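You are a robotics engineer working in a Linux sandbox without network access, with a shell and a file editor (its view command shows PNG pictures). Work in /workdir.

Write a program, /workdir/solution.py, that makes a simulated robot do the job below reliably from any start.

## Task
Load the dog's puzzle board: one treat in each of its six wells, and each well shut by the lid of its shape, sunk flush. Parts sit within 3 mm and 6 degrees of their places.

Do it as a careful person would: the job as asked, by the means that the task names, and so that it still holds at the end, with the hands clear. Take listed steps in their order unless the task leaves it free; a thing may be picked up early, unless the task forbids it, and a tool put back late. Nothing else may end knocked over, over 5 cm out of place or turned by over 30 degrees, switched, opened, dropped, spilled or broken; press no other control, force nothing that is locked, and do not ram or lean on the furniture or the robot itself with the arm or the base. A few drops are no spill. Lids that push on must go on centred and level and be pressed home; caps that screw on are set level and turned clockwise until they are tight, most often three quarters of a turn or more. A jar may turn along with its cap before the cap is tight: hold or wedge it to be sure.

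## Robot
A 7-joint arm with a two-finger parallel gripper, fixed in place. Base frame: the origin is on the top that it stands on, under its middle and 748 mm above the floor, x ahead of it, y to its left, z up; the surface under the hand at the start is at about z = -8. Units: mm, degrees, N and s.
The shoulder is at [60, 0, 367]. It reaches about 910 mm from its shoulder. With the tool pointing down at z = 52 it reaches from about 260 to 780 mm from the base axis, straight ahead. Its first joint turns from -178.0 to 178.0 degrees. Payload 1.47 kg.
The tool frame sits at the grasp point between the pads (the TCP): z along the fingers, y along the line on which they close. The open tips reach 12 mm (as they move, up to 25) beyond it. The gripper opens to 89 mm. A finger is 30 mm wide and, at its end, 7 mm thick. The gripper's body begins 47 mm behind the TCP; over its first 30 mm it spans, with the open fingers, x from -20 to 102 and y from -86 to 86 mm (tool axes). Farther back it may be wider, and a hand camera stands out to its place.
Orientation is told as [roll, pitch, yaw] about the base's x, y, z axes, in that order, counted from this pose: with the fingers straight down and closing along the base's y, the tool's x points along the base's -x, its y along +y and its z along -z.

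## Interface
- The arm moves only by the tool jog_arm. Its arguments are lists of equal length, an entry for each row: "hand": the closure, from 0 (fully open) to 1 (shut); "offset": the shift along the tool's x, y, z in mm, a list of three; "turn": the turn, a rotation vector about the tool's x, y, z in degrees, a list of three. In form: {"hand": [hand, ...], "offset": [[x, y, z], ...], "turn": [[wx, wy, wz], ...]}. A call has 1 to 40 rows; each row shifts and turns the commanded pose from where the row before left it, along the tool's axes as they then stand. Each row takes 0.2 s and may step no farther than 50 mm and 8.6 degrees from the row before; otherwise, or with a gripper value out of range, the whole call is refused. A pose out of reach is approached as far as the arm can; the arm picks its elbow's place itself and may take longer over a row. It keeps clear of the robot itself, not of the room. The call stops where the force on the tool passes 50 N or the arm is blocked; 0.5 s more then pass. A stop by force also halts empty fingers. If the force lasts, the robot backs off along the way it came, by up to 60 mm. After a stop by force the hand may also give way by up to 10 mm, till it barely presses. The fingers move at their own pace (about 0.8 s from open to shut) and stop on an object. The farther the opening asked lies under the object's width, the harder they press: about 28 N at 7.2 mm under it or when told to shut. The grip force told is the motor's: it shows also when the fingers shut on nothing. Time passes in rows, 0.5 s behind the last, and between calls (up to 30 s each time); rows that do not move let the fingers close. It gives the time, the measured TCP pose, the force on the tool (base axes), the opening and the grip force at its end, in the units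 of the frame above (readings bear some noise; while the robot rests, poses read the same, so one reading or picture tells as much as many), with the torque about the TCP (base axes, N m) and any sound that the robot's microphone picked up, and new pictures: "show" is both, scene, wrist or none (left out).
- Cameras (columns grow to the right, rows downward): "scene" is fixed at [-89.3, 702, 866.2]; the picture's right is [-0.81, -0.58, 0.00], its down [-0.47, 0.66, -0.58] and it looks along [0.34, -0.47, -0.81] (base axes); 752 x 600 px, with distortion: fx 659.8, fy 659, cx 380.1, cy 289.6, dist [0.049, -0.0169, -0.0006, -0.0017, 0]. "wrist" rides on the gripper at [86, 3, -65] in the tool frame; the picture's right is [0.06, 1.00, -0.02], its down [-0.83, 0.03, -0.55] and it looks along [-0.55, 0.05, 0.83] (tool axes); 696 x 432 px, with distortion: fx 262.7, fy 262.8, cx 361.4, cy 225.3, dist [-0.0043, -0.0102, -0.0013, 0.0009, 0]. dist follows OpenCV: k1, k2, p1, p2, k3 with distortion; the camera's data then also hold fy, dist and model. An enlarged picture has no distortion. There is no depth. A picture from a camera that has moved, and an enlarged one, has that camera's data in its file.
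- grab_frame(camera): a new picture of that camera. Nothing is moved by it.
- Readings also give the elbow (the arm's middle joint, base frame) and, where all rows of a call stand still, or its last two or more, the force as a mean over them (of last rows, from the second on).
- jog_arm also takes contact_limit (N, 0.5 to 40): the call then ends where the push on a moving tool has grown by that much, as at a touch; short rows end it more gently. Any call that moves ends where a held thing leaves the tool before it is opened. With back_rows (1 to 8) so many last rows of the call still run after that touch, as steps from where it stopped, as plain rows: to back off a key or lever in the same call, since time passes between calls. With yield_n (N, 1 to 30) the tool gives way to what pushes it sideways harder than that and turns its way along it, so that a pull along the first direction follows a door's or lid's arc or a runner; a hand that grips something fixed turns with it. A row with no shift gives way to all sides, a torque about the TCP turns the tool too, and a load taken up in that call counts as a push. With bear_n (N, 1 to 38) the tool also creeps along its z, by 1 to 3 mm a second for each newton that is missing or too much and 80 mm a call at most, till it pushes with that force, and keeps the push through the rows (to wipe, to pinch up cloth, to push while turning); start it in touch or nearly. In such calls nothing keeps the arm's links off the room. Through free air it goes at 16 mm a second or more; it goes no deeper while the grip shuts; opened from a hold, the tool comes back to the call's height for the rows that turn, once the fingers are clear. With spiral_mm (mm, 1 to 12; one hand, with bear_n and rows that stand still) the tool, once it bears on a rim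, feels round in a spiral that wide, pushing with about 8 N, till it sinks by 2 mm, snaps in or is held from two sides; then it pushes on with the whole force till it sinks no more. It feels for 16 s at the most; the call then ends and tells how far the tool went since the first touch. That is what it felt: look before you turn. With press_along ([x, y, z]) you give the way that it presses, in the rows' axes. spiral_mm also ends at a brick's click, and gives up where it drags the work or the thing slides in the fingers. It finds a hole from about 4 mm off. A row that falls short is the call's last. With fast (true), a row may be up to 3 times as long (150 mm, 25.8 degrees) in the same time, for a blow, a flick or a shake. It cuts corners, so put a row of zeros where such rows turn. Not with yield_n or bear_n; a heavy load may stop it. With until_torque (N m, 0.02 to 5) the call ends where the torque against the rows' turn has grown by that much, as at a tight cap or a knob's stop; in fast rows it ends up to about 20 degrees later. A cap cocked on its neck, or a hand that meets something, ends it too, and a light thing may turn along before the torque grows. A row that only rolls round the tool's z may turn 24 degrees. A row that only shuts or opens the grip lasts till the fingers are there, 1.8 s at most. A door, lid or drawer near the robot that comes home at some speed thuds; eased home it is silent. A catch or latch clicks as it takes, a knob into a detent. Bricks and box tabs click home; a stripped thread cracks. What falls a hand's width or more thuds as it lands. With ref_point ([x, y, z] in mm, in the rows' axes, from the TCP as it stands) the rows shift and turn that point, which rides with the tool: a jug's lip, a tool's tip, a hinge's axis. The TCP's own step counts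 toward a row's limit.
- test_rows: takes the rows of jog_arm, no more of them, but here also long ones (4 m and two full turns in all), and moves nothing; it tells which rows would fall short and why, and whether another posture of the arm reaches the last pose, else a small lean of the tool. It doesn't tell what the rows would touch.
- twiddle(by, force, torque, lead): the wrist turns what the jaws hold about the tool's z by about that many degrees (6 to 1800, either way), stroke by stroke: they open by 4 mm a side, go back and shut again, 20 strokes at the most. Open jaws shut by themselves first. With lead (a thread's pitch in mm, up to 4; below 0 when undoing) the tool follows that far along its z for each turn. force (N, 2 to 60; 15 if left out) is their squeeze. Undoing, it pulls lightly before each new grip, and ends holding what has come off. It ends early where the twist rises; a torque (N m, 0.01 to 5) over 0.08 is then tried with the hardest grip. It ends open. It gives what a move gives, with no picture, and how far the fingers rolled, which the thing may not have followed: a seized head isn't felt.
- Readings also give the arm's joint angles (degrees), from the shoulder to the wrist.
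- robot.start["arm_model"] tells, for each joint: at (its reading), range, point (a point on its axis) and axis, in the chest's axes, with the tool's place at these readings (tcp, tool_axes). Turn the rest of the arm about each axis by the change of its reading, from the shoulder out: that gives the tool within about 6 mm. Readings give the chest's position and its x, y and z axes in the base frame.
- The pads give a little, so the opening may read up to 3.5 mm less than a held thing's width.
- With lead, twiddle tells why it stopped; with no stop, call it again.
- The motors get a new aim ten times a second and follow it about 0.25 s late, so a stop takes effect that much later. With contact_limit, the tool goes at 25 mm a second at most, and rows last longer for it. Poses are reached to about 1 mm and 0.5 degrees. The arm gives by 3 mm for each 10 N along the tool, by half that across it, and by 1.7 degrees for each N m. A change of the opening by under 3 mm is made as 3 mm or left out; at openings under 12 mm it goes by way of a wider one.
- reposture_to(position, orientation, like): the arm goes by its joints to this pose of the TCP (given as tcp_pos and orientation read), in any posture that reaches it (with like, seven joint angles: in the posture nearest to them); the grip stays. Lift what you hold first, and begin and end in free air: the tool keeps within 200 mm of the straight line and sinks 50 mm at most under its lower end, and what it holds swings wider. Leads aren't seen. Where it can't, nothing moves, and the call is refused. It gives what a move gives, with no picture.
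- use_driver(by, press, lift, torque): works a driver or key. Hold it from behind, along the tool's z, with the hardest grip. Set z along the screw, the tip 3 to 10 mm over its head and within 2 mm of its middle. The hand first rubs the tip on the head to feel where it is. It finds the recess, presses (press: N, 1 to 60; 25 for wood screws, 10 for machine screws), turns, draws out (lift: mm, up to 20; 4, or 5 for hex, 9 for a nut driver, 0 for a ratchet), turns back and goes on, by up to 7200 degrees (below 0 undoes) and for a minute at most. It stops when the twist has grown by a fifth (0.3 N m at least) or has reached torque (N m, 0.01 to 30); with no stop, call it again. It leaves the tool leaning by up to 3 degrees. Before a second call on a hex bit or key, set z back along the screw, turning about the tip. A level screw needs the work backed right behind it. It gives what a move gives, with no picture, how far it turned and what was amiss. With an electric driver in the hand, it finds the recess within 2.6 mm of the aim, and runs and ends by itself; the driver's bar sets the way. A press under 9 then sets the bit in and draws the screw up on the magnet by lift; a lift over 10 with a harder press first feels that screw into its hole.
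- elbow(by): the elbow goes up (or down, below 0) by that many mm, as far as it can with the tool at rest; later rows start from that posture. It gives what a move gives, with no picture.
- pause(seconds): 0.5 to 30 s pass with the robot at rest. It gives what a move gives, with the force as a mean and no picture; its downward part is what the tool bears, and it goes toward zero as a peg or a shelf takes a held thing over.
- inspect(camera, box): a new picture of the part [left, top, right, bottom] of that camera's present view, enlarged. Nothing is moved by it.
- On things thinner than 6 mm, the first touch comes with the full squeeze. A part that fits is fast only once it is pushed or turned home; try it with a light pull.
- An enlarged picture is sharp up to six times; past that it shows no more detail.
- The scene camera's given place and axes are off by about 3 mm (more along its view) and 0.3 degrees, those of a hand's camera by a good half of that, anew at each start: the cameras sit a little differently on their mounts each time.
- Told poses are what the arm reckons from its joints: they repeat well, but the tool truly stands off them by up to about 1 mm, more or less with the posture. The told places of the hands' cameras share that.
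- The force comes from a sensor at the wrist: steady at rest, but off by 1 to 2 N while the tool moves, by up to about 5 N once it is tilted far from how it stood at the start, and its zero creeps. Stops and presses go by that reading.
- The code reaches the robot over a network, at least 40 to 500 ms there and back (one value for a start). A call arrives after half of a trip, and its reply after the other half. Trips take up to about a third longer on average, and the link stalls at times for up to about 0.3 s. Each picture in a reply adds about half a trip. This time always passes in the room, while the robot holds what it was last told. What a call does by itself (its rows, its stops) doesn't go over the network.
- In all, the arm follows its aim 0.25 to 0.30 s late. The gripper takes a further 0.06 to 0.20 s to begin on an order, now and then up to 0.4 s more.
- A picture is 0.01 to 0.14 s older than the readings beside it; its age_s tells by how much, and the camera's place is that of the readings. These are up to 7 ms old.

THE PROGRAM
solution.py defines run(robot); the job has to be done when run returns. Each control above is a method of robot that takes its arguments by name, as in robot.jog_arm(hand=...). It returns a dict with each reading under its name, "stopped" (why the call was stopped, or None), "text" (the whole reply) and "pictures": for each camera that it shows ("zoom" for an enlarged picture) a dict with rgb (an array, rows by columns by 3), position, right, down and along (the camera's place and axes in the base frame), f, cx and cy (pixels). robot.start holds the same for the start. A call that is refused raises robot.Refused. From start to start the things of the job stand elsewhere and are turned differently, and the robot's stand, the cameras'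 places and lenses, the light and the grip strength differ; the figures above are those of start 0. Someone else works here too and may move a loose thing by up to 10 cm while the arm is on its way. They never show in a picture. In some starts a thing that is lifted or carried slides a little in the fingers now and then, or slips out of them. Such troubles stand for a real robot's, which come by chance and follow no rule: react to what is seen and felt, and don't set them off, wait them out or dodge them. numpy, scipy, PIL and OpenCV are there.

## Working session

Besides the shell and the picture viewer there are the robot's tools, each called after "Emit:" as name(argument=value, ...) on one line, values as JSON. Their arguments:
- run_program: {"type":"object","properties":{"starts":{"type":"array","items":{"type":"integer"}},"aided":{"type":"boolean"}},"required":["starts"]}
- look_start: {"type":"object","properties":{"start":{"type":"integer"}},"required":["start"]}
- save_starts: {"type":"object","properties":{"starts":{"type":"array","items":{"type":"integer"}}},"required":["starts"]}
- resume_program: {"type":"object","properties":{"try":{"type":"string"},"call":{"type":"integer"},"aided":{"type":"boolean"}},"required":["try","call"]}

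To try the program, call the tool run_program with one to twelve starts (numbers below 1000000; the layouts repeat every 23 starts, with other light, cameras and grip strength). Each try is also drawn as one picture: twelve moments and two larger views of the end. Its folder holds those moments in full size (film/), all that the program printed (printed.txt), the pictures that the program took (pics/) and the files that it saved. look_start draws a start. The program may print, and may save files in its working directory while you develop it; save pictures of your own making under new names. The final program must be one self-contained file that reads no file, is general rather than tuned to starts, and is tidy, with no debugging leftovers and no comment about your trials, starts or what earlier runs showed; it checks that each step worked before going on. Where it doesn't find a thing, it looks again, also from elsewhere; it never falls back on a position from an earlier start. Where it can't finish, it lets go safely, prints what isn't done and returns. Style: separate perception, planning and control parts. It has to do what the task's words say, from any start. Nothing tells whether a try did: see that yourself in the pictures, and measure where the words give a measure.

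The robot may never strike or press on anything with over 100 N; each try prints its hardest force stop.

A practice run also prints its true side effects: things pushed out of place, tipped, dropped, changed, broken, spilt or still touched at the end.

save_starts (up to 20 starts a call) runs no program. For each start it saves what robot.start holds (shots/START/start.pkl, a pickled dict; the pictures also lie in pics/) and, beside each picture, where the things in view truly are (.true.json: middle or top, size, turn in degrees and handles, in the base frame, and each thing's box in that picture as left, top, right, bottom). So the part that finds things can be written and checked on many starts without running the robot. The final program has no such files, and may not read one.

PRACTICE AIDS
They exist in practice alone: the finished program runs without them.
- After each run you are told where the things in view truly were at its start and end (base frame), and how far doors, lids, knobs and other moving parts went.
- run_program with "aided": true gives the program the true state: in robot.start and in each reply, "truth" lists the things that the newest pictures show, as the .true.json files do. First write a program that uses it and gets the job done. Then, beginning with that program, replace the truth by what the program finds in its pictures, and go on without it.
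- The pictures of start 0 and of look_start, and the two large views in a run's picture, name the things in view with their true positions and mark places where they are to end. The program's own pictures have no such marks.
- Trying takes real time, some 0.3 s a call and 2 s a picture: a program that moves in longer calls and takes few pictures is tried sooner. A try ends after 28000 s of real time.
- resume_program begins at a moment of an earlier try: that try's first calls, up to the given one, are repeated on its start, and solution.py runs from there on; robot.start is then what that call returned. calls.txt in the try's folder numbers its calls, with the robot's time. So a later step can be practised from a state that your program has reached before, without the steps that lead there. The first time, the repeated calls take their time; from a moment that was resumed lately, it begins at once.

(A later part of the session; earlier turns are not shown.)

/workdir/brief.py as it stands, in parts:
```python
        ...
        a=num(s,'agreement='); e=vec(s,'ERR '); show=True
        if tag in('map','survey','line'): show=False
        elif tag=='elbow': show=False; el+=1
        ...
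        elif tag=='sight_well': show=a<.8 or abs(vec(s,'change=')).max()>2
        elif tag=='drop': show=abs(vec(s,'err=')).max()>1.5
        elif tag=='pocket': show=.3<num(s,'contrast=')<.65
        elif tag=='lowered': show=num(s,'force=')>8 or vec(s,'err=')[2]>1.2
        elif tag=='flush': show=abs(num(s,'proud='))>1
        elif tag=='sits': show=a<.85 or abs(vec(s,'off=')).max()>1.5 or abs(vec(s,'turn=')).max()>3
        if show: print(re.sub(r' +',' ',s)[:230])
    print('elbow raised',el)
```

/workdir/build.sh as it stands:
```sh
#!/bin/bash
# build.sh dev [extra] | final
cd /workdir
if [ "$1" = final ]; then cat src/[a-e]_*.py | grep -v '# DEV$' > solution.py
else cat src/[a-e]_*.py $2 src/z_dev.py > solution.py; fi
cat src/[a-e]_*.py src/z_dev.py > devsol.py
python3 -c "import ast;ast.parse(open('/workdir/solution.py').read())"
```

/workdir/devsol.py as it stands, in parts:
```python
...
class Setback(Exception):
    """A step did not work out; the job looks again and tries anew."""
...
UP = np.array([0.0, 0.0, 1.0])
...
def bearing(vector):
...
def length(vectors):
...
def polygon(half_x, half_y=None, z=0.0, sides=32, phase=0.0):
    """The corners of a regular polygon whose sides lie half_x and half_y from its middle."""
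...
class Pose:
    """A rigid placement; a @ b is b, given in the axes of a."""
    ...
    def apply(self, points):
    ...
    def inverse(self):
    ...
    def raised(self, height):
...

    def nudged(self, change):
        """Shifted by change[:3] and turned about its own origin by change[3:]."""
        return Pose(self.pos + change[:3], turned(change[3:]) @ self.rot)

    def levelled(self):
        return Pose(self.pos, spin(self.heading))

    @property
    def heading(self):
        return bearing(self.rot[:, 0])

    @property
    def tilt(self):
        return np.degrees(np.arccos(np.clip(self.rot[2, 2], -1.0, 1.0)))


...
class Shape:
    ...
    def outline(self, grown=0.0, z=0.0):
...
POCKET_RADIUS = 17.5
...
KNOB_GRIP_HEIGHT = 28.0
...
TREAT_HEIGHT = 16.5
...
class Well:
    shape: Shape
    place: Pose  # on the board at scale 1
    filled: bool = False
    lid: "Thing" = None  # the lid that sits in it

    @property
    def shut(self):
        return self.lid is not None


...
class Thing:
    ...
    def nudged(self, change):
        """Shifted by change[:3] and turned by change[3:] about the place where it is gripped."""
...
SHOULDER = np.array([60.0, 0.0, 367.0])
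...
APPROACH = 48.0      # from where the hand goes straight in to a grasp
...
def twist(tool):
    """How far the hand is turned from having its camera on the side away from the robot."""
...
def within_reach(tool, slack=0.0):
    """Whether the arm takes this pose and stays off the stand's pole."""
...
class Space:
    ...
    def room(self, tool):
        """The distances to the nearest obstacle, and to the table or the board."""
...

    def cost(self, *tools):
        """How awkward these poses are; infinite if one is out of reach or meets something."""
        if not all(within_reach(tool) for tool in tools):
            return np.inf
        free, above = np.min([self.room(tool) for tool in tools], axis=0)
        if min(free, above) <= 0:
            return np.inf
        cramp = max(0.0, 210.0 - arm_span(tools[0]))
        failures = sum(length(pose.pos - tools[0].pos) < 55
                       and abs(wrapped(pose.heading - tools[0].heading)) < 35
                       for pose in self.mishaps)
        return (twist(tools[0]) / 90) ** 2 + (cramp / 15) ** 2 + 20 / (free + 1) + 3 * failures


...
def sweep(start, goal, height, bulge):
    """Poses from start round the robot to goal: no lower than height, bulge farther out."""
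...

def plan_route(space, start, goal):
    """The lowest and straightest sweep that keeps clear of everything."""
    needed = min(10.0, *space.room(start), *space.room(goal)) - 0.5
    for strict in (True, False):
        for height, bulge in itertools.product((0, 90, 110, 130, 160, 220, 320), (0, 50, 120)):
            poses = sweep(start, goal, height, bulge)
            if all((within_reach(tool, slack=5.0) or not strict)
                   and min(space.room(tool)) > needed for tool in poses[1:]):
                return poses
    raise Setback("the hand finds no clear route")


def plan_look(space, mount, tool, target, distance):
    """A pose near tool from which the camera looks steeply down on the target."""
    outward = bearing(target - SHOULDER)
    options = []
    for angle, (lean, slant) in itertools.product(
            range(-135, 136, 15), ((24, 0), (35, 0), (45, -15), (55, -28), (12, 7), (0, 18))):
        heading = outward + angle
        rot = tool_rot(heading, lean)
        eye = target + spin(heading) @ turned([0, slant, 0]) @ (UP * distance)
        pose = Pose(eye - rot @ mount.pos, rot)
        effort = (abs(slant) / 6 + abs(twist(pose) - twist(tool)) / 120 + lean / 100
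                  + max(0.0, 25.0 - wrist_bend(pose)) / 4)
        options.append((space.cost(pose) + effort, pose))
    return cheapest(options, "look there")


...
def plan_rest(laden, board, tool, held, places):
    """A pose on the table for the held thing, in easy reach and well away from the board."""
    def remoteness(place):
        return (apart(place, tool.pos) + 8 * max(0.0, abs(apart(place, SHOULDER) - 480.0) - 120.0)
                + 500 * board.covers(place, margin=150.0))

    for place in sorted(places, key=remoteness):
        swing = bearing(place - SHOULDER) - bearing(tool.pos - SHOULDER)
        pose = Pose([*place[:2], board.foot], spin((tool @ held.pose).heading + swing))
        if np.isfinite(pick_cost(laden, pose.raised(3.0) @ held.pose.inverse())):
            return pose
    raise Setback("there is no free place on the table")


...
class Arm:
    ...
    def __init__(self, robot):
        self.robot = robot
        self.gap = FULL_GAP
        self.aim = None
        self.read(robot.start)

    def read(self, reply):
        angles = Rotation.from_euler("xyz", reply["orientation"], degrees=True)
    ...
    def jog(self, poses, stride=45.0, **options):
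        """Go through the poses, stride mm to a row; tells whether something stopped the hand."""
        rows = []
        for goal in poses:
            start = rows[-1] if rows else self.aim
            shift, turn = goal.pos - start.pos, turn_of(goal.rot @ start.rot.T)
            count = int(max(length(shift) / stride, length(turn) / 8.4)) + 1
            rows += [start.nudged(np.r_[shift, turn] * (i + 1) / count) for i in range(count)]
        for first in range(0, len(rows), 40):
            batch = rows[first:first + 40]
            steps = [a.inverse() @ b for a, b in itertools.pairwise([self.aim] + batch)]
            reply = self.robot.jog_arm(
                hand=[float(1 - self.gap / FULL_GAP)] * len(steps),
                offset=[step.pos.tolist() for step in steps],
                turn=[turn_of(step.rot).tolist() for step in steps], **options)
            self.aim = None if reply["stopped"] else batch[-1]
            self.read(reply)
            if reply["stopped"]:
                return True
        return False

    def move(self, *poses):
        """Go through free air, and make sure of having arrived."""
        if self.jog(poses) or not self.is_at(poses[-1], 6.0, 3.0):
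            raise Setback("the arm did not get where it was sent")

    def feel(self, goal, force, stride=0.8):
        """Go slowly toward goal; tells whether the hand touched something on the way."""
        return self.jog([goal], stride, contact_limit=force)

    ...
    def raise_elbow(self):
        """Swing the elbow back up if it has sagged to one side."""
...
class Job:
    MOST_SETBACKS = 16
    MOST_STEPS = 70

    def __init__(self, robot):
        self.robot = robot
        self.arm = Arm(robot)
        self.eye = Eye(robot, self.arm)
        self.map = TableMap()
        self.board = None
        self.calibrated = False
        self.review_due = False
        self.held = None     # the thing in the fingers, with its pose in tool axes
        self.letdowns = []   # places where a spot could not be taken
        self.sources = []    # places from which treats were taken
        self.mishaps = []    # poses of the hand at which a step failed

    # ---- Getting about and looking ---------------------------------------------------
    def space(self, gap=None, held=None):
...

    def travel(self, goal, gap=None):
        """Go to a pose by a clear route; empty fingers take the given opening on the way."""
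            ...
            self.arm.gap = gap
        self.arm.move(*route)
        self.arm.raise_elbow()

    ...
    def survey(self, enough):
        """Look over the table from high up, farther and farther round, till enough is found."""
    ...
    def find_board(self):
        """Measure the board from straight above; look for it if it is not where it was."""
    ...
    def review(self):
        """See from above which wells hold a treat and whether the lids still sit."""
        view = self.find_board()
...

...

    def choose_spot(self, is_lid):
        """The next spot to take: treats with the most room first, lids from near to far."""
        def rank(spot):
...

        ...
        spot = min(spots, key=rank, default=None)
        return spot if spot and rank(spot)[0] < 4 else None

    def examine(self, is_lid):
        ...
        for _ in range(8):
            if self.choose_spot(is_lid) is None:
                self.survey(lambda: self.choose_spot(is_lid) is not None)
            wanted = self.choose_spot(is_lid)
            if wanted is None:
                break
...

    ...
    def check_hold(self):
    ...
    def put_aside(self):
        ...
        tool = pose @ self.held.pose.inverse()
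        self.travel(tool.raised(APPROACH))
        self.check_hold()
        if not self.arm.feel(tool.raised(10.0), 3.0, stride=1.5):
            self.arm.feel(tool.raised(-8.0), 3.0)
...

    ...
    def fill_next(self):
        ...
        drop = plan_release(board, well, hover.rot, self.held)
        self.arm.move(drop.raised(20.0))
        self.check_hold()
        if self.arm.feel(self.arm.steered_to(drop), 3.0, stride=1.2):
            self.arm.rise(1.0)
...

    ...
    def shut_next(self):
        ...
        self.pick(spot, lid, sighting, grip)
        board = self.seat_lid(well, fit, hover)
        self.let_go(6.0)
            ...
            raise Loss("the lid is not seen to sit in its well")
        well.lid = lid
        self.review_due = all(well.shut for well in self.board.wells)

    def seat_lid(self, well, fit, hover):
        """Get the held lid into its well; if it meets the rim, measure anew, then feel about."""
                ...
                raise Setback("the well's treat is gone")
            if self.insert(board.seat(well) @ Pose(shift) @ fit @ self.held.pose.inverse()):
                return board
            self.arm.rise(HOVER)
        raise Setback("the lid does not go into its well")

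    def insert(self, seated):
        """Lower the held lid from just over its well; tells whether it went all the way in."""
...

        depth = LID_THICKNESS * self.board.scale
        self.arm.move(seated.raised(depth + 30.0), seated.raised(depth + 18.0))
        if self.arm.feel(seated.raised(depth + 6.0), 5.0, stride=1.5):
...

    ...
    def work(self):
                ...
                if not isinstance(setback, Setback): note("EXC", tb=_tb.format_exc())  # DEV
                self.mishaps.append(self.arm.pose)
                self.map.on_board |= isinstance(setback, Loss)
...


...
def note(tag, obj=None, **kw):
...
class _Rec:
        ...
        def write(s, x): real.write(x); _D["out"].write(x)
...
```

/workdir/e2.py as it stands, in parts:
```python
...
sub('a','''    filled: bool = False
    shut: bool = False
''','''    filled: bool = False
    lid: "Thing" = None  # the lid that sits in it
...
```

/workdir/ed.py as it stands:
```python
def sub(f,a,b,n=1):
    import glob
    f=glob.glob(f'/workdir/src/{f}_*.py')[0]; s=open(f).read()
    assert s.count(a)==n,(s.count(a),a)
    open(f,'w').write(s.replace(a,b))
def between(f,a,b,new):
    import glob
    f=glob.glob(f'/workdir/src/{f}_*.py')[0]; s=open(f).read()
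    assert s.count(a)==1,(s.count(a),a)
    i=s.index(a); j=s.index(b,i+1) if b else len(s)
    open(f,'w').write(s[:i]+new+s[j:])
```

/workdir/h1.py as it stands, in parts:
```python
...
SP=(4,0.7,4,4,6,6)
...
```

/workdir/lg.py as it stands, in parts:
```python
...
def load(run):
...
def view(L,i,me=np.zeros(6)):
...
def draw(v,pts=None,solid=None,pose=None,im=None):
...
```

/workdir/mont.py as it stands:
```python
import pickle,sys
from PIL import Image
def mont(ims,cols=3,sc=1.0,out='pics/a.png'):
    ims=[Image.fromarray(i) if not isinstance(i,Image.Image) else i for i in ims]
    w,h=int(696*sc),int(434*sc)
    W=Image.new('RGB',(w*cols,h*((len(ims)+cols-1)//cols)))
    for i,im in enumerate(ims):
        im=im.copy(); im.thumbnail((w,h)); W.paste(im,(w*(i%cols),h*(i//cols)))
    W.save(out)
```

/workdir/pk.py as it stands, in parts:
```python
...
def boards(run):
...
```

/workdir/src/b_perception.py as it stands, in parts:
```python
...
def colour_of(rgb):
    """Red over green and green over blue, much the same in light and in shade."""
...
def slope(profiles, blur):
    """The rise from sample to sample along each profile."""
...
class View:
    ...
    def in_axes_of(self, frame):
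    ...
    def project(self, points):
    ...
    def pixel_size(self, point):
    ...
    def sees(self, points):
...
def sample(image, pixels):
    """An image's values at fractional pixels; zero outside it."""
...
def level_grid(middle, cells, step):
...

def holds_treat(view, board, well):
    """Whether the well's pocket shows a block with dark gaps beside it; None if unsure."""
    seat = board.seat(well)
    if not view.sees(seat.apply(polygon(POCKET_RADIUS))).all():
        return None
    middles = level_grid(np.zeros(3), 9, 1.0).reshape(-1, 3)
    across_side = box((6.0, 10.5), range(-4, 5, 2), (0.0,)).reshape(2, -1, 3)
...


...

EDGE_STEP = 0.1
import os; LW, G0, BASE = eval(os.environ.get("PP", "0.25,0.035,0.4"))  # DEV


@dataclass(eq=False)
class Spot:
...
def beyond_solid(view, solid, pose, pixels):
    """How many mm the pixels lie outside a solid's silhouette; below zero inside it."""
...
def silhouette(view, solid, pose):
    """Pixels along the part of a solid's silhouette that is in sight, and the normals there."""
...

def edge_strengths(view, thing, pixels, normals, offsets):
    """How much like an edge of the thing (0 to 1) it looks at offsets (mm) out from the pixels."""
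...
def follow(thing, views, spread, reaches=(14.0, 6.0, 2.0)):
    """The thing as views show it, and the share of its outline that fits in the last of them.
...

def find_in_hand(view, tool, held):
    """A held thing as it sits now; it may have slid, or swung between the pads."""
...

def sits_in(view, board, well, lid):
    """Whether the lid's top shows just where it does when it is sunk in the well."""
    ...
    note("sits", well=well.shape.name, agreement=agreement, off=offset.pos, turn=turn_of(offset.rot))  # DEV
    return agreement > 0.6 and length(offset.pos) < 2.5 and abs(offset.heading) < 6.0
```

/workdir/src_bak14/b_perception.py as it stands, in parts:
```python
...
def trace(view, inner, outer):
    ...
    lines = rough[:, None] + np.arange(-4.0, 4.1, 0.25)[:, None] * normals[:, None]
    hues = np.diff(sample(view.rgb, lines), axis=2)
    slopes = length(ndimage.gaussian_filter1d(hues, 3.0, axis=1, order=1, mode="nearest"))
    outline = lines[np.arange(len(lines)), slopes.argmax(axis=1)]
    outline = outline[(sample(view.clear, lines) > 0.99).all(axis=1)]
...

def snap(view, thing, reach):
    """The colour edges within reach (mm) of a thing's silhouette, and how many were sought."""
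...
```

```bash
cd /workdir && python3 - <<'E'
from ed import *
old=open('src_bak14/b_perception.py').read()
a=old.index('def snap(view, thing, reach):'); b=old.index('def find_in_hand'); c=old.index('def sits_in')
keep=(old[a:b]+old[c:]).replace('''    hues = np.diff(sample(view.rgb, lines), axis=2)
    slopes = length(ndimage.gaussian_filter1d(hues, 2.0, axis=1, order=1, mode="nearest"))
''','''    slopes = length(slope(np.diff(sample(view.rgb, lines)), 2.0))
''').rstrip()+'\n\n\n'
between('b','def edge_strengths',None,keep+'''# ---- Held things ---------------------------------------------------------------------

EDGE_STEP = 0.1
SLIDE = np.array([4.0, 0.7, 4.0, 4.0, 6.0, 6.0])  # the usual size of a slide, in tool axes


def slid(held, change):
    """A held thing shifted by change[:3] and turned by change[3:] about where it is gripped."""
    pivot = Pose(UP * (KNOB_GRIP_HEIGHT if held.shape else 0.75 * TREAT_HEIGHT) * held.scale)
    return replace(held, pose=(held.pose @ pivot).nudged(change) @ pivot.inverse())


def edge_strengths(view, thing, pixels, normals, offsets):
    """How much like the thing's edge (0 to 1) it looks at offsets (mm) out from the pixels."""
    across = normals[:, None] / view.pixel_size(thing.pose.pos)
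    lines = pixels[:, None] + offsets[:, None] * across
    rgb = np.mean([sample(view.rgb, lines + shift * across[..., ::-1] * (1, -1))
                   for shift in np.linspace(-0.8, 0.8, 7)], axis=0)
    slopes = length(slope(np.log(rgb + 12), 2.5)) / EDGE_STEP
    leaving = slope(length(colour_of(rgb) - thing.colour), 5.0) / EDGE_STEP
    peaks = ((slopes == ndimage.maximum_filter1d(slopes, 11))
             & (ndimage.minimum_filter1d(sample(view.clear, lines), 15) > 0.99))
    return peaks * np.interp(slopes, (0.08, 0.24), (0, 1)) * np.interp(leaving, (0, 0.12), (0.5, 1))


def gather_edges(view, held, offsets):
    """Points on a held thing's outline, then on its plate's top edge within that outline.

    Gives the edge strengths across each point and how far a slide in each axis moves it.
    """
    for part in (held, replace(held, sunk=True)):
        pixels, normals = silhouette(view, part.solid, part.pose)
        if part.sunk:
            inner = beyond_solid(view, held.solid, held.pose, pixels) < -1.0
            pixels, normals = pixels[inner], normals[inner]
        if len(pixels) >= 12:
            gaps = np.array([beyond_solid(view, part.solid, slid(part, change).pose, pixels)
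                             for change in 0.1 * np.eye(7, 6)])
            yield edge_strengths(view, held, pixels, normals, offsets), (gaps[6] - gaps[:6]).T / 0.1
        elif not part.sunk:
            raise Setback("the held thing is out of sight")


def likeliest_slide(view, held, slide, reach):
    """A better slide than the one given, and the share of the outline that then fits.

    Many scattered trials each settle on the edges nearest to them; the best supported wins.
    """
    offsets = np.arange(-reach, reach, EDGE_STEP)
    edges = list(gather_edges(view, slid(held, slide), offsets))
    strengths, rates = map(np.concatenate, zip(*edges))
    _, nearest = ndimage.distance_transform_edt(strengths < 0.15, (1e4, 1), False, True)
    rows, stiffness = np.arange(len(rates)), SLIDE ** -2.0
    trials = np.random.default_rng(0).normal(0, np.linspace(0, SLIDE * reach / 8, 600))
    for tolerance in (2.0, 2.0, 1.5, 1.0, 1.0, 0.7, 0.5, 0.5, 0.5):
        expected = trials @ rates.T
        found = nearest[rows, np.searchsorted(offsets[:-1], expected)]
        support = strengths[rows, found] / (1 + ((offsets[found] - expected) / tolerance) ** 2) ** 2
        pull = (support * offsets[found]) @ rates - stiffness * slide
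        trials = np.linalg.solve((support[:, None] * rates.T) @ rates + np.diag(stiffness),
                                 pull[..., None])[..., 0]
    best = np.argmax(support.mean(axis=1) - 0.003 * (slide + trials) ** 2 @ stiffness)
    return slide + trials[best], np.mean(support[best, :len(edges[0][0])] > 0.1)


def find_in_hand(view, tool, held):
    """A held thing as it sits now; it may have slid, or swung between the pads."""
    slide = np.zeros(6)
    for reach in (14.0, 8.0, 2.0):
        slide, agreement = likeliest_slide(view.in_axes_of(tool), held, slide, reach)
    note("held", replace(held, pose=tool @ slid(held, slide).pose), agreement=agreement, change=slide)  # DEV
    if agreement < (0.8 if held.shape else 0.4):
        raise Setback("the held thing is hard to make out")
    return slid(held, slide)


''')
sub('b','''
EDGE_STEP = 0.1
import os; LW, G0, BASE = eval(os.environ.get("PP", "0.25,0.035,0.4"))  # DEV

''','')
between('a','''    def nudged(self, change):
        """Shifted by change[:3] and turned by change[3:] about the place''','''    @property
    def width(self):''','')
E
./build.sh dev
python3 - <<'E'
s=open('/workdir/h2.py').read()
s=s.replace("rng=np","def follow(th,vs,SP):\n    sl=np.zeros(6)\n    for r in (14,8,2): sl,a=likeliest_slide(vs[0],th,sl,r)\n    return slid(th,sl),a\nrng=np",1)
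open('/workdir/h2.py','w').write(s)
E
cat > h4.py <<'E'
"""Pocket-open cue on logged views."""
from lg import *
from pk import boards
import re
N={}
devsol.note=lambda tag,o=None,**k:N.__setitem__(tag,k)
runs=[f'{int(m[1])}_{m[2]}' for m in (re.search(r'(\d+)_start(\d+)',f) for f in sorted(glob.glob('runs/0*_start*/notes.txt'))) if int(m[1])>=8]
R={}
def rim(v,B,w):
    seat=B.seat(w); mids=level_grid(np.zeros(3),3,1.0).reshape(-1,1,3)
    a,b=(sample(v.light,v.project(seat.apply((mids+polygon(r))*B.scale))) for r in (POCKET_RADIUS-2,POCKET_RADIUS+2))
    return np.percentile(b-a,25,axis=1).max()
for run in runs:
    L=load(run); first=None; seen=set(); cache={}
    for i,tag,s,B,me in boards(run):
        if tag not in('find_board','pocket','sits'): continue
        if i not in cache: cache={i:view(L,i,me)}
        v=cache[i]; top='top' if v.camera.pos[2]>280 else 'near'
        if tag=='find_board' and first is None:
            first=i
            for w in B.wells: R.setdefault(('top','empty'),[]).append((rim(v,B,w),run,i))
        if tag in('pocket','sits'):
            w=next(w for w in B.wells if w.shape.name in s)
            if (i,w.shape.name) in seen: continue
            seen.add((i,w.shape.name)); N.clear(); holds_treat(v,B,w); c=N.get('pocket',{}).get('contrast',np.nan)
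            R.setdefault((top,'lid' if tag=='sits' else 'treat' if c>.4 else 'empty'),[]).append((rim(v,B,w),run,i))
            if tag=='sits' and c==c: R.setdefault((top,'lid: treat contrast'),[]).append((c,run,i))
for k in sorted(R): r=sorted(R[k]); print(k,len(r),np.percentile([x[0] for x in r],[0,2,50,98,100]),r[0][1:],r[-1][1:])
E
export OMP_NUM_THREADS=1; python3 h2.py lid > /tmp/o1 & python3 h4.py; wait; cat /tmp/o1
```

```text
('near', 'empty') 50 [0.24 0.42 0.58 0.73 0.73] ('9_5', 108) ('14_32', 105)
('near', 'lid') 71 [0.02 0.02 0.04 0.08 0.08] ('14_258', 152) ('14_120', 237)
('near', 'lid: treat contrast') 71 [0.02 0.03 0.12 0.6  0.75] ('8_1', 225) ('9_10', 186)
('near', 'treat') 194 [0.1  0.5  0.73 0.93 1.12] ('9_11', 132) ('14_120', 54)
('top', 'empty') 262 [0.01 0.02 0.54 0.77 0.9 ] ('14_534', 369) ('9_4', 14)
('top', 'lid') 154 [-0.   -0.    0.05  0.1   0.12] ('9_10', 266) ('9_4', 280)
('top', 'lid: treat contrast') 154 [0.05 0.06 0.18 0.38 0.42] ('14_534', 198) ('9_4', 280)
('top', 'treat') 298 [0.12 0.17 0.76 0.97 1.29] ('9_11', 289) ('9_4', 138)Traceback (most recent call last):
  File "/workdir/h2.py", line 18, in <module>
    t2,a2=follow(th.nudged(rng.normal(size=6)*(3,0.3,4,3,5,5)),[v],SP); d=th.pose.inverse()@t2.pose; D.append([length(d.pos[:2]),d.tilt,abs(d.heading)*(nm!='round')])
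                 ^^^^^^^^^
AttributeError: 'Thing' object has no attribute 'nudged'
```

```bash
cd /workdir && sed -i 's/th.nudged(rng.normal(size=6)\*(3,0.3,4,3,5,5))/slid(th,rng.normal(size=6)*(3,0.3,4,3,5,5))/' h2.py; export OMP_NUM_THREADS=1; python3 h2.py lid > /tmp/o1 & cd /workdir; cat > t8.py <<'E'
from lg import *
from pk import boards
ims=[]
for run,n in (('9_11',132),('9_11',289),('9_5',108)):
    L=load(run)
    for i,tag,s,B,me in boards(run):
        if i==n:
            v=view(L,i,me); print(s.strip()[:100]); im=draw(v,np.vstack([v.project(B.seat(w).apply(polygon(POCKET_RADIUS)*B.scale)) for w in B.wells]))
    ims.append(im)
mont(ims,3,0.8)
E
python3 t8.py; wait; cat /tmp/o1
```

```text
[132 t=234] sight_well agreement=0.93 change=[ 0.38 -0.19 -0.26]
[132 t=234] pocket well=square ruddy=8 foreign=141 ledge=238
[289 t=508] find_board [362.09 122.57  36.5 ] h=144.29 k=0.9932 agreement=0.99 wells=
[289 t=508] map L[(486,240),(760,295),(678,368),(710,177),(506,500)] T[]
[289 t=508] pocket well=round ruddy=0 foreign=0 ledge=0
[289 t=508] pocket well=oval ruddy=0 foreign=14 ledge=0
[289 t=508] pocket well=triangular ruddy=0 foreign=0 ledge=0
[289 t=508] pocket well=hexagonal ruddy=0 foreign=0 ledge=0
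[289 t=508] pocket well=square ruddy=9 foreign=14 ledge=0
[289 t=508] pocket well=pentagonal ruddy=0 foreign=0 ledge=0
[108 t=174] sight_well agreement=0.99 change=[-0.28  0.26 -0.1 ]
[108 t=174] pocket well=oval ruddy=1 foreign=1 ledge=0
   pert 8_1 152 square a=0.85 [2.36 7.63 0.88]
   pert 8_8 139 square a=0.73 [ 5.84 21.52  0.61]
   pert 9_4 213 triangular a=0.99 [2.18 8.   1.73]
   pert 14_30 309 triangular a=0.80 [ 8.14 23.34  4.71]
14_534 141 triangular a=0.98 [-0.32  2.07 -1.6   0.7   2.84]
mean [-0.72 -0.12 -0.67  0.01  0.28] sd [0.61 0.56 0.49 0.44 0.5 ] pert 50/90/99 [[0.08, 0.2, 2.22], [0.37, 0.88, 7.7], [0.08, 0.5, 1.31]] agree [0.93 0.98 1.  ] 0.13s
```

View /workdir/pics/a.png

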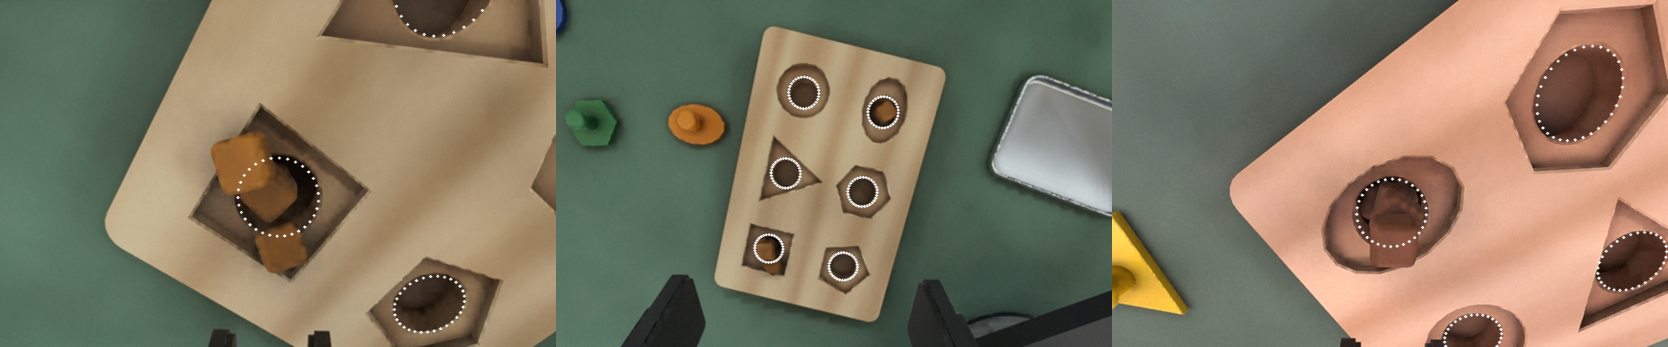

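```bash
cd /workdir && python3 - <<'E'
from ed import *
sub('a','''    lid: "Thing" = None  # the lid that sits in it

    @property
    def shut(self):
        return self.lid is not None
''','''    shut: bool = False
''')
sub('b','''def holds_treat(view, board, well):
    """Whether the well's pocket shows a block with dark gaps beside it; None if unsure."""
    seat = board.seat(well)
    if not view.sees(seat.apply(polygon(POCKET_RADIUS))).all():
        return None
''','''def pocket_shows(view, board, well):
    """Whether the well's pocket is in sight and uncovered: darker within its rim than outside."""
    middles = level_grid(np.zeros(3), 3, 1.0).reshape(-1, 1, 3)
    rings = [board.seat(well).apply((middles + polygon(POCKET_RADIUS + offset)) * board.scale)
             for offset in (-2.0, 2.0)]
    inside, outside = (sample(view.light, view.project(ring)) for ring in rings)
    return view.sees(rings[0]).all() and np.percentile(outside - inside, 25, axis=1).max() > 0.25


def holds_treat(view, board, well):
    """Whether the well's pocket shows a block with dark gaps beside it; None if unsure."""
    seat = board.seat(well)
    if not pocket_shows(view, board, well):
        note("pocket", well=well.shape.name, contrast=0.4, covered=True)  # DEV
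        return None
''')
sub('b','''    if agreement < (0.8 if held.shape else 0.4):
        raise Setback("the held thing is hard to make out")
''','''    if agreement < (0.8 if held.shape else 0.4) or (held.shape and length(slide[3:5]) > 18):
        raise Setback("the held thing is hard to make out")
''')
sub('b','''    return agreement > 0.6 and length(offset.pos) < 2.5 and abs(offset.heading) < 6.0''',
'''    return (agreement > 0.45 and length(offset.pos) < 3.0 and abs(offset.heading) < 6.0
            and not pocket_shows(view, board, well))''')
between('c','def plan_route','def plan_look','''def plan_route(space, start, goal):
    """The lowest and straightest sweep that keeps clear of everything."""
    needed = min(10.0, *space.room(start), *space.room(goal)) - 0.5
    heights, bulges = (0, 90, 110, 130, 160, 220, 320), (0, 50, -50, 120, -120)
    for strict, height, bulge in itertools.product((True, False), heights, bulges):
        poses = sweep(start, goal, height, bulge)
        if all((within_reach(tool, slack=5.0) or not strict)
               and min(space.room(tool)) > needed for tool in poses[1:]):
            if not strict: note("loose route", start=start.pos, goal=goal.pos, height=height)  # DEV
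            return poses
    raise Setback("the hand finds no clear route")


''')
sub('c','''    for place in sorted(places, key=remoteness):
        swing = bearing(place - SHOULDER) - bearing(tool.pos - SHOULDER)
''','''    for place, untwist in itertools.product(sorted(places, key=remoteness), (0.0, 0.5, 1.0)):
        swing = bearing(place - SHOULDER) - bearing(tool.pos - SHOULDER) - untwist * twist(tool)
''')
sub('e','''    MOST_SETBACKS = 16
''','''    MOST_SETBACKS = 24
''')
sub('e','''        self.mishaps = []    # poses of the hand at which a step failed
''','''        self.mishaps = []    # poses that the hand was sent to when a step failed
''')
sub('e','self.mishaps.append(self.arm.pose)','self.mishaps.append(self.arm.goal)')
sub('d','''        self.aim = None
        self.read(robot.start)
''','''        self.aim = None
        self.read(robot.start)
        self.goal = self.aim  # where the hand was last sent; the aim is how far that got
''')
sub('d','''        rows = []
        for goal in poses:''','''        self.goal, rows = poses[-1], []
        for goal in poses:''')
between('e','''        """See from above which wells hold''','''        self.review_due = False

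    def sight''','''        """See from above which wells are open, and which of those hold a treat."""
        view = self.find_board()
        for well in self.board.wells:
            if well.shut and pocket_shows(view, self.board, well):
                well.shut, self.map.on_board = False, True
            filled = holds_treat(view, self.board, well)
            well.filled = well.filled if filled is None else filled
''')
sub('e','        well.lid = lid\n','        well.shut = True\n')
sub('e','''    def choose_spot(self, is_lid):''','''    def choose_spot(self, is_lid, most_failures):''')
sub('e','''return spot if spot and rank(spot)[0] < 4 else None''','''return spot if spot and rank(spot)[0] <= most_failures else None''')
sub('e','''            if self.choose_spot(is_lid) is None:
                self.survey(lambda: self.choose_spot(is_lid) is not None)
            wanted = self.choose_spot(is_lid)
''','''            if self.choose_spot(is_lid, 1) is None:
                self.survey(lambda: self.choose_spot(is_lid, 1) is not None)
            wanted = self.choose_spot(is_lid, self.MOST_SETBACKS)
''')
sub('e','''            if self.insert(board.seat(well) @ Pose(shift) @ fit @ self.held.pose.inverse()):
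                return board
''','''            seated = board.seat(well) @ Pose(shift) @ fit @ self.held.pose.inverse()
            if not space.allows(seated.raised(3.0)):
                raise Setback("the lid has slid too far in the fingers")
            if self.insert(seated):
                return board
''')
sub('e','def seat_lid(self, well, fit, hover):','def seat_lid(self, space, well, fit, hover):')
sub('e','self.seat_lid(well, fit, hover)','self.seat_lid(space, well, fit, hover)')
sub('c','''    def cost(self, *tools):''','''    def allows(self, tool):
        """Whether a pose that has shifted a little from its plan is still safe."""
        return within_reach(tool, slack=5.0) and min(self.room(tool)) > -1.0

    def cost(self, *tools):''')
sub('e','''        self.arm.move(*route)
        self.arm.raise_elbow()''','''        self.move(*route)
        self.arm.raise_elbow()''')
sub('e','''    def travel(self, goal, gap=None):''','''    def move(self, *poses):
        try:
            self.arm.move(*poses)
        finally:
            if self.held is not None:
                self.check_hold()

    def travel(self, goal, gap=None):''')
sub('e','''        self.travel(tool.raised(APPROACH))
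        self.check_hold()
''','''        self.travel(tool.raised(APPROACH))
''')
sub('e','''        self.arm.move(drop.raised(20.0))
        self.check_hold()
''','''        self.move(drop.raised(20.0))
''')
sub('e','self.arm.move(seated.raised(depth + 30.0)','self.move(seated.raised(depth + 30.0)')
E
./build.sh dev; sed -i "s/elif tag=='pocket': show=.3<num(s,'contrast=')<.65/elif tag=='pocket': show=.3<num(s,'contrast=')<.5 and 'covered' not in s/" brief.py; python3 - <<'E'
import json,glob
from collections import Counter
for s in (0,1,5):
    f=glob.glob(f'/workdir/shots/{s}/pics/*scene*.true.json')[0]; d=json.load(open(f)); d=d if isinstance(d,list) else d.get('things')
    print(Counter(t['name'].rstrip(' 0123456789') for t in d))
E
```

```text
Counter({'dog treat': 6, 'dog puzzle board': 1, 'round lid': 1, 'triangular lid': 1, 'square lid': 1, 'oval lid': 1, 'hexagonal lid': 1, 'pentagonal lid': 1})
Counter({'dog treat': 6, 'dog puzzle board': 1, 'round lid': 1, 'triangular lid': 1, 'square lid': 1, 'oval lid': 1, 'hexagonal lid': 1, 'pentagonal lid': 1})
Counter({'dog treat': 6, 'dog puzzle board': 1, 'round lid': 1, 'triangular lid': 1, 'square lid': 1, 'oval lid': 1, 'hexagonal lid': 1, 'pentagonal lid': 1, 'treat tray': 1})
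```

Emit:
run_program(starts=[258,29,30,34,26,23,49,55], aided=true)

```text
start 258: the program ran to its end; ended at 479 s after 264 calls; force stops 0; side effects: none; picture: runs/015_start258/film.png
truly, at the start (base frame, mm): dog puzzle board middle [506.0, -159.0, 10.0], turned -26.0 degrees; dog treat middle [356.0, -411.0, 4.0], turned 111.0 degrees; round lid middle [412.0, 278.0, 8.0], turned -97.0 degrees; dog treat middle [358.0, -450.0, 4.0], turned 165.0 degrees; triangular lid middle [317.0, 39.0, 8.0], turned 48.0 degrees; dog treat middle [348.0, -526.0, 4.0], turned -38.0 degrees; square lid middle [426.0, 130.0, 8.0], turned 23.0 degrees; dog treat middle [410.0, -394.0, 4.0], turned 72.0 degrees; oval lid middle [522.0, 147.0, 8.0], turned 87.0 degrees; dog treat middle [406.0, -456.0, 4.0], turned -78.0 degrees; hexagonal lid middle [270.0, 232.0, 8.0], turned 169.0 degrees; dog treat middle [413.0, -507.0, 4.0], turned -125.0 degrees; pentagonal lid middle [275.0, 312.0, 8.0], turned -144.0 degrees
truly, at the end (base frame, mm): dog puzzle board middle [506.0, -159.0, 10.0], turned -26.0 degrees; round lid middle [407.0, -161.0, 36.0], turned -166.0 degrees; triangular lid middle [492.0, -191.0, 36.0], turned -26.0 degrees; square lid middle [568.0, -239.0, 36.0], turned -26.0 degrees; oval lid middle [445.0, -81.0, 36.0], turned -26.0 degrees; hexagonal lid middle [526.0, -119.0, 36.0], turned 94.0 degrees; pentagonal lid middle [604.0, -158.0, 36.0], turned 118.0 degrees; treat tray middle [379.0, -466.0, -1.0], turned -96.0 degrees
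Done: each of the six wells holds a treat and is shut by its lid.
cpu 29s

start 29: the program ran to its end; ended at 495 s after 269 calls; force stops 0; side effects: none; picture: runs/015_start29/film.png
truly, at the start (base frame, mm): dog puzzle board middle [433.0, -85.0, 19.0], turned 116.0 degrees; dog treat middle [366.0, 196.0, 11.0], turned 17.0 degrees; round lid middle [344.0, -376.0, 16.0], turned 27.0 degrees; dog treat middle [325.0, 220.0, 11.0], turned -77.0 degrees; triangular lid middle [617.0, -382.0, 16.0], turned 72.0 degrees; dog treat middle [273.0, 244.0, 11.0], turned 132.0 degrees; square lid middle [672.0, -58.0, 16.0], turned -14.0 degrees; dog treat middle [334.0, 162.0, 11.0], turned -77.0 degrees; oval lid middle [481.0, -495.0, 16.0], turned 10.0 degrees; dog treat middle [293.0, 154.0, 11.0], turned 90.0 degrees; hexagonal lid middle [490.0, -326.0, 16.0], turned 145.0 degrees; dog treat middle [242.0, 167.0, 11.0], turned -115.0 degrees; pentagonal lid middle [775.0, -329.0, 16.0], turned -122.0 degrees; treat tray middle [309.0, 187.0, 4.0], turned 161.0 degrees
truly, at the end (base frame, mm): dog puzzle board middle [433.0, -85.0, 19.0], turned 116.0 degrees; round lid middle [522.0, -154.0, 48.0], turned 69.0 degrees; triangular lid middle [469.0, -68.0, 48.0], turned 115.0 degrees; square lid middle [436.0, 27.0, 48.0], turned 26.0 degrees; oval lid middle [431.0, -196.0, 48.0], turned 116.0 degrees; hexagonal lid middle [388.0, -107.0, 48.0], turned 175.0 degrees; pentagonal lid middle [348.0, -18.0, 48.0], turned -100.0 degrees; treat tray middle [309.0, 187.0, 4.0], turned 161.0 degrees
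Done: each of the six wells holds a treat and is shut by its lid.
cpu 27s

start 30: the program ran to its end; ended at 558 s after 313 calls; force stops 0; side effects: none; picture: runs/015_start30/film.png
truly, at the start (base frame, mm): dog puzzle board middle [501.0, 44.0, 18.0], turned 156.0 degrees; dog treat middle [306.0, -87.0, 12.0], turned -125.0 degrees; round lid middle [882.0, 123.0, 16.0], turned -112.0 degrees; dog treat middle [242.0, -144.0, 12.0], turned 99.0 degrees; triangular lid middle [551.0, 281.0, 16.0], turned -156.0 degrees; dog treat middle [194.0, -174.0, 12.0], turned -79.0 degrees; square lid middle [734.0, -10.0, 16.0], turned 164.0 degrees; dog treat middle [328.0, -167.0, 12.0], turned -166.0 degrees; oval lid middle [796.0, 270.0, 16.0], turned -2.0 degrees; dog treat middle [285.0, -164.0, 12.0], turned 53.0 degrees; hexagonal lid middle [653.0, 155.0, 16.0], turned 169.0 degrees; dog treat middle [241.0, -204.0, 12.0], turned 107.0 degrees; pentagonal lid middle [688.0, 260.0, 16.0], turned -160.0 degrees; treat tray middle [259.0, -154.0, 5.0], turned -149.0 degrees
truly, at the end (base frame, mm): dog puzzle board middle [501.0, 44.0, 18.0], turned 156.0 degrees; round lid middle [606.0, 49.0, 45.0], turned -101.0 degrees; triangular lid middle [516.0, 78.0, 45.0], turned 156.0 degrees; square lid middle [436.0, 126.0, 45.0], turned 156.0 degrees; oval lid middle [568.0, -37.0, 45.0], turned -25.0 degrees; hexagonal lid middle [482.0, 2.0, 45.0], turned 157.0 degrees; pentagonal lid middle [399.0, 38.0, 45.0], turned -132.0 degrees; treat tray middle [259.0, -154.0, 5.0], turned -149.0 degrees
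Setback: the treat is not seen in its pocket.
Setback: the thing no longer lies as it was seen.
Done: each of the six wells holds a treat and is shut by its lid.
cpu 32s

start 34: the program ran to its end; ended at 475 s after 271 calls; force stops 0; side effects: none; picture: runs/015_start34/film.png
truly, at the start (base frame, mm): dog puzzle board middle [362.0, 123.0, 18.0], turned 144.0 degrees; dog treat middle [315.0, -114.0, 12.0], turned 120.0 degrees; round lid middle [685.0, 366.0, 16.0], turned -120.0 degrees; triangular lid middle [722.0, 180.0, 16.0], turned -56.0 degrees; square lid middle [763.0, 294.0, 16.0], turned 67.0 degrees; dog treat middle [345.0, -144.0, 12.0], turned 173.0 degrees; oval lid middle [490.0, 245.0, 16.0], turned -119.0 degrees; dog treat middle [299.0, -182.0, 12.0], turned 39.0 degrees; hexagonal lid middle [542.0, 368.0, 16.0], turned 41.0 degrees; pentagonal lid middle [510.0, 505.0, 16.0], turned 1.0 degrees
truly, at the end (base frame, mm): dog puzzle board middle [362.0, 123.0, 18.0], turned 144.0 degrees; round lid middle [467.0, 108.0, 46.0], turned 102.0 degrees; triangular lid middle [385.0, 172.0, 46.0], turned 25.0 degrees; square lid middle [314.0, 217.0, 46.0], turned -36.0 degrees; oval lid middle [412.0, 30.0, 46.0], turned 144.0 degrees; hexagonal lid middle [335.0, 85.0, 46.0], turned 24.0 degrees; pentagonal lid middle [255.0, 140.0, 46.0], turned 73.0 degrees; treat tray middle [286.0, -179.0, 5.0], turned -132.0 degrees
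Done: each of the six wells holds a treat and is shut by its lid.
cpu 25s

start 26: the program ran to its end; ended at 491 s after 260 calls; force stops 0; side effects: none; picture: runs/015_start26/film.png
truly, at the start (base frame, mm): dog puzzle board middle [399.0, 25.0, 9.0], turned -111.0 degrees; dog treat middle [218.0, -245.0, 3.0], turned -3.0 degrees; round lid middle [571.0, 392.0, 7.0], turned -104.0 degrees; dog treat middle [202.0, -302.0, 3.0], turned 19.0 degrees; triangular lid middle [301.0, 343.0, 7.0], turned 17.0 degrees; dog treat middle [170.0, -321.0, 3.0], turned 20.0 degrees; square lid middle [776.0, 246.0, 7.0], turned -95.0 degrees; dog treat middle [260.0, -243.0, 3.0], turned -70.0 degrees; oval lid middle [647.0, 164.0, 7.0], turned 161.0 degrees; dog treat middle [244.0, -285.0, 3.0], turned 75.0 degrees; hexagonal lid middle [463.0, 210.0, 7.0], turned -84.0 degrees; dog treat middle [202.0, -353.0, 3.0], turned -33.0 degrees; pentagonal lid middle [280.0, 257.0, 7.0], turned -106.0 degrees
truly, at the end (base frame, mm): dog puzzle board middle [399.0, 25.0, 9.0], turned -111.0 degrees; round lid middle [389.0, 128.0, 36.0], turned -113.0 degrees; triangular lid middle [354.0, 53.0, 36.0], turned 9.0 degrees; square lid middle [323.0, -44.0, 36.0], turned -21.0 degrees; oval lid middle [475.0, 94.0, 36.0], turned -111.0 degrees; hexagonal lid middle [442.0, 8.0, 36.0], turned -111.0 degrees; pentagonal lid middle [409.0, -80.0, 36.0], turned 177.0 degrees
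Done: each of the six wells holds a treat and is shut by its lid.
cpu 27s

start 23: the program ran to its end; ended at 453 s after 262 calls; force stops 0; side effects: none; picture: runs/015_start23/film.png
truly, at the start (base frame, mm): dog puzzle board middle [300.0, 190.0, 9.0], turned -41.0 degrees; dog treat middle [126.0, 451.0, 3.0], turned -170.0 degrees; round lid middle [595.0, 203.0, 7.0], turned -41.0 degrees; dog treat middle [83.0, 445.0, 3.0], turned 28.0 degrees; triangular lid middle [657.0, -92.0, 7.0], turned -7.0 degrees; dog treat middle [18.0, 463.0, 3.0], turned -138.0 degrees; square lid middle [580.0, 399.0, 7.0], turned 170.0 degrees; dog treat middle [101.0, 373.0, 3.0], turned 159.0 degrees; oval lid middle [551.0, 31.0, 7.0], turned 35.0 degrees; dog treat middle [56.0, 390.0, 3.0], turned -77.0 degrees; hexagonal lid middle [752.0, 126.0, 7.0], turned 151.0 degrees; dog treat middle [15.0, 417.0, 3.0], turned 126.0 degrees; pentagonal lid middle [718.0, 238.0, 7.0], turned 110.0 degrees
truly, at the end (base frame, mm): dog puzzle board middle [300.0, 190.0, 9.0], turned -41.0 degrees; round lid middle [203.0, 214.0, 35.0], turned -65.0 degrees; triangular lid middle [262.0, 159.0, 35.0], turned 79.0 degrees; square lid middle [339.0, 98.0, 35.0], turned 139.0 degrees; oval lid middle [262.0, 281.0, 35.0], turned 140.0 degrees; hexagonal lid middle [329.0, 224.0, 35.0], turned -160.0 degrees; pentagonal lid middle [394.0, 166.0, 35.0], turned 103.0 degrees
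Done: each of the six wells holds a treat and is shut by its lid.
cpu 27s

start 49: the program ran to its end; ended at 437 s after 264 calls; force stops 0; side effects: none; picture: runs/015_start49/film.png
truly, at the start (base frame, mm): dog puzzle board middle [399.0, 25.0, 9.0], turned -111.0 degrees; dog treat middle [218.0, -245.0, 3.0], turned -3.0 degrees; round lid middle [571.0, 392.0, 7.0], turned -104.0 degrees; dog treat middle [202.0, -302.0, 3.0], turned 19.0 degrees; triangular lid middle [301.0, 343.0, 7.0], turned 17.0 degrees; dog treat middle [170.0, -321.0, 3.0], turned 20.0 degrees; square lid middle [776.0, 246.0, 7.0], turned -95.0 degrees; dog treat middle [260.0, -243.0, 3.0], turned -70.0 degrees; oval lid middle [647.0, 164.0, 7.0], turned 161.0 degrees; dog treat middle [244.0, -285.0, 3.0], turned 75.0 degrees; hexagonal lid middle [463.0, 210.0, 7.0], turned -84.0 degrees; dog treat middle [202.0, -353.0, 3.0], turned -33.0 degrees; pentagonal lid middle [280.0, 257.0, 7.0], turned -106.0 degrees; treat tray middle [222.0, -293.0, -3.0], turned -122.0 degrees
truly, at the end (base frame, mm): dog puzzle board middle [399.0, 25.0, 9.0], turned -111.0 degrees; round lid middle [390.0, 129.0, 36.0], turned -113.0 degrees; triangular lid middle [354.0, 54.0, 36.0], turned 9.0 degrees; square lid middle [322.0, -44.0, 36.0], turned -21.0 degrees; oval lid middle [474.0, 95.0, 36.0], turned -112.0 degrees; hexagonal lid middle [443.0, 9.0, 36.0], turned -111.0 degrees; pentagonal lid middle [408.0, -79.0, 36.0], turned 177.0 degrees
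Done: each of the six wells holds a treat and is shut by its lid.
cpu 27s

start 55: the program ran to its end; ended at 579 s after 270 calls; force stops 0; side effects: none; picture: runs/015_start55/film.png
truly, at the start (base frame, mm): dog puzzle board middle [464.0, -67.0, 11.0], turned -56.0 degrees; dog treat middle [184.0, -240.0, 4.0], turned -24.0 degrees; round lid middle [593.0, 236.0, 9.0], turned 81.0 degrees; dog treat middle [197.0, -275.0, 4.0], turned -179.0 degrees; triangular lid middle [398.0, 312.0, 9.0], turned 166.0 degrees; dog treat middle [154.0, -299.0, 4.0], turned 88.0 degrees; square lid middle [671.0, 133.0, 9.0], turned 23.0 degrees; dog treat middle [236.0, -240.0, 4.0], turned -9.0 degrees; oval lid middle [708.0, -39.0, 9.0], turned -163.0 degrees; dog treat middle [241.0, -299.0, 4.0], turned 58.0 degrees; hexagonal lid middle [596.0, 80.0, 9.0], turned 29.0 degrees; dog treat middle [205.0, -328.0, 4.0], turned -118.0 degrees; pentagonal lid middle [758.0, 195.0, 9.0], turned 147.0 degrees; treat tray middle [200.0, -287.0, -2.0], turned -114.0 degrees
truly, at the end (base frame, mm): dog puzzle board middle [464.0, -67.0, 11.0], turned -56.0 degrees; round lid middle [373.0, -17.0, 38.0], turned 58.0 degrees; triangular lid middle [416.0, -89.0, 38.0], turned 64.0 degrees; square lid middle [479.0, -172.0, 38.0], turned -56.0 degrees; oval lid middle [451.0, 37.0, 38.0], turned 124.0 degrees; hexagonal lid middle [504.0, -41.0, 38.0], turned 4.0 degrees; pentagonal lid middle [558.0, -120.0, 38.0], turned -128.0 degrees; treat tray middle [200.0, -287.0, -2.0], turned -114.0 degrees
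Done: each of the six wells holds a treat and is shut by its lid.
cpu 27s
```

```bash
cd /workdir && sed -i "s/if tag in('map','survey','line')/if tag in('map','survey','line','early','calibrate')/; s/show=abs(vec(s,'err=')).max()>1.5$/show=abs(vec(s,'err=')).max()>2.5/; s/    print('elbow raised',el)//; s/if show: print/if show and not s.startswith(('cpu','Done')): print/; s/show=a<.85 or abs(vec(s,'off='))/show=a<.7 or abs(vec(s,'off='))/" brief.py; python3 brief.py 15
```

```text
== runs/015_start23/notes.txt
[53 t=109] held dog treat [367.07 136.7 72.25] h=-44.8 tilt=0.2 ERR [ 0.08 -0.28 0.93] 0.2 truetilt 0 agreement=0.79 change=[ 0.01 -0.01 -0.62 0.16 -0.15 -0.39]
== runs/015_start258/notes.txt
[197 t=357] sits well=oval agreement=0.57 off=[-1.86 -1.61 0. ] turn=[-0. -0. -5.95]
== runs/015_start26/notes.txt
== runs/015_start29/notes.txt
[218 t=402] held oval [ 391.86 -200.7 78.94] h=113.8 tilt=3.8 ERR [-0.88 0.15 -0.47] -0.2 truetilt 4 agreement=1.00 change=[ 0.11 0.3 0.22 3.82 -0.12 2.05]
[261 t=484] lowered err=[-0.55 -0.61 1.74] force=8.00 lean=0.33
[262 t=486] lowered err=[-0.35 -0.61 1.34] force=10.00 lean=0.33
== runs/015_start30/notes.txt
[97 t=187] pocket well=square contrast=0.40
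Setback: the treat is not seen in its pocket.
[158 t=283] lowered err=[ 0.27 -0.08 1.21] force=8.00 lean=0.57
[190 t=334] pin triangular [545.8 290.32 -0.59] h=-35.5 tilt=0.0 ERR [-29.82 -87.31 -0.06] -0.5 truetilt 0 agreement=0.00
Setback: the thing no longer lies as it was seen.
== runs/015_start34/notes.txt
== runs/015_start49/notes.txt
[238 t=395] sits well=round agreement=1.00 off=[ 1.51 -0.63 -0. ] turn=[ 0. -0. 0.63]
[256 t=428] lowered err=[-0.3 0.05 1.7 ] force=8.00 lean=20.04
[257 t=429] lowered err=[-0.1 -0.15 0.2 ] force=10.00 lean=20.04
== runs/015_start55/notes.txt
```

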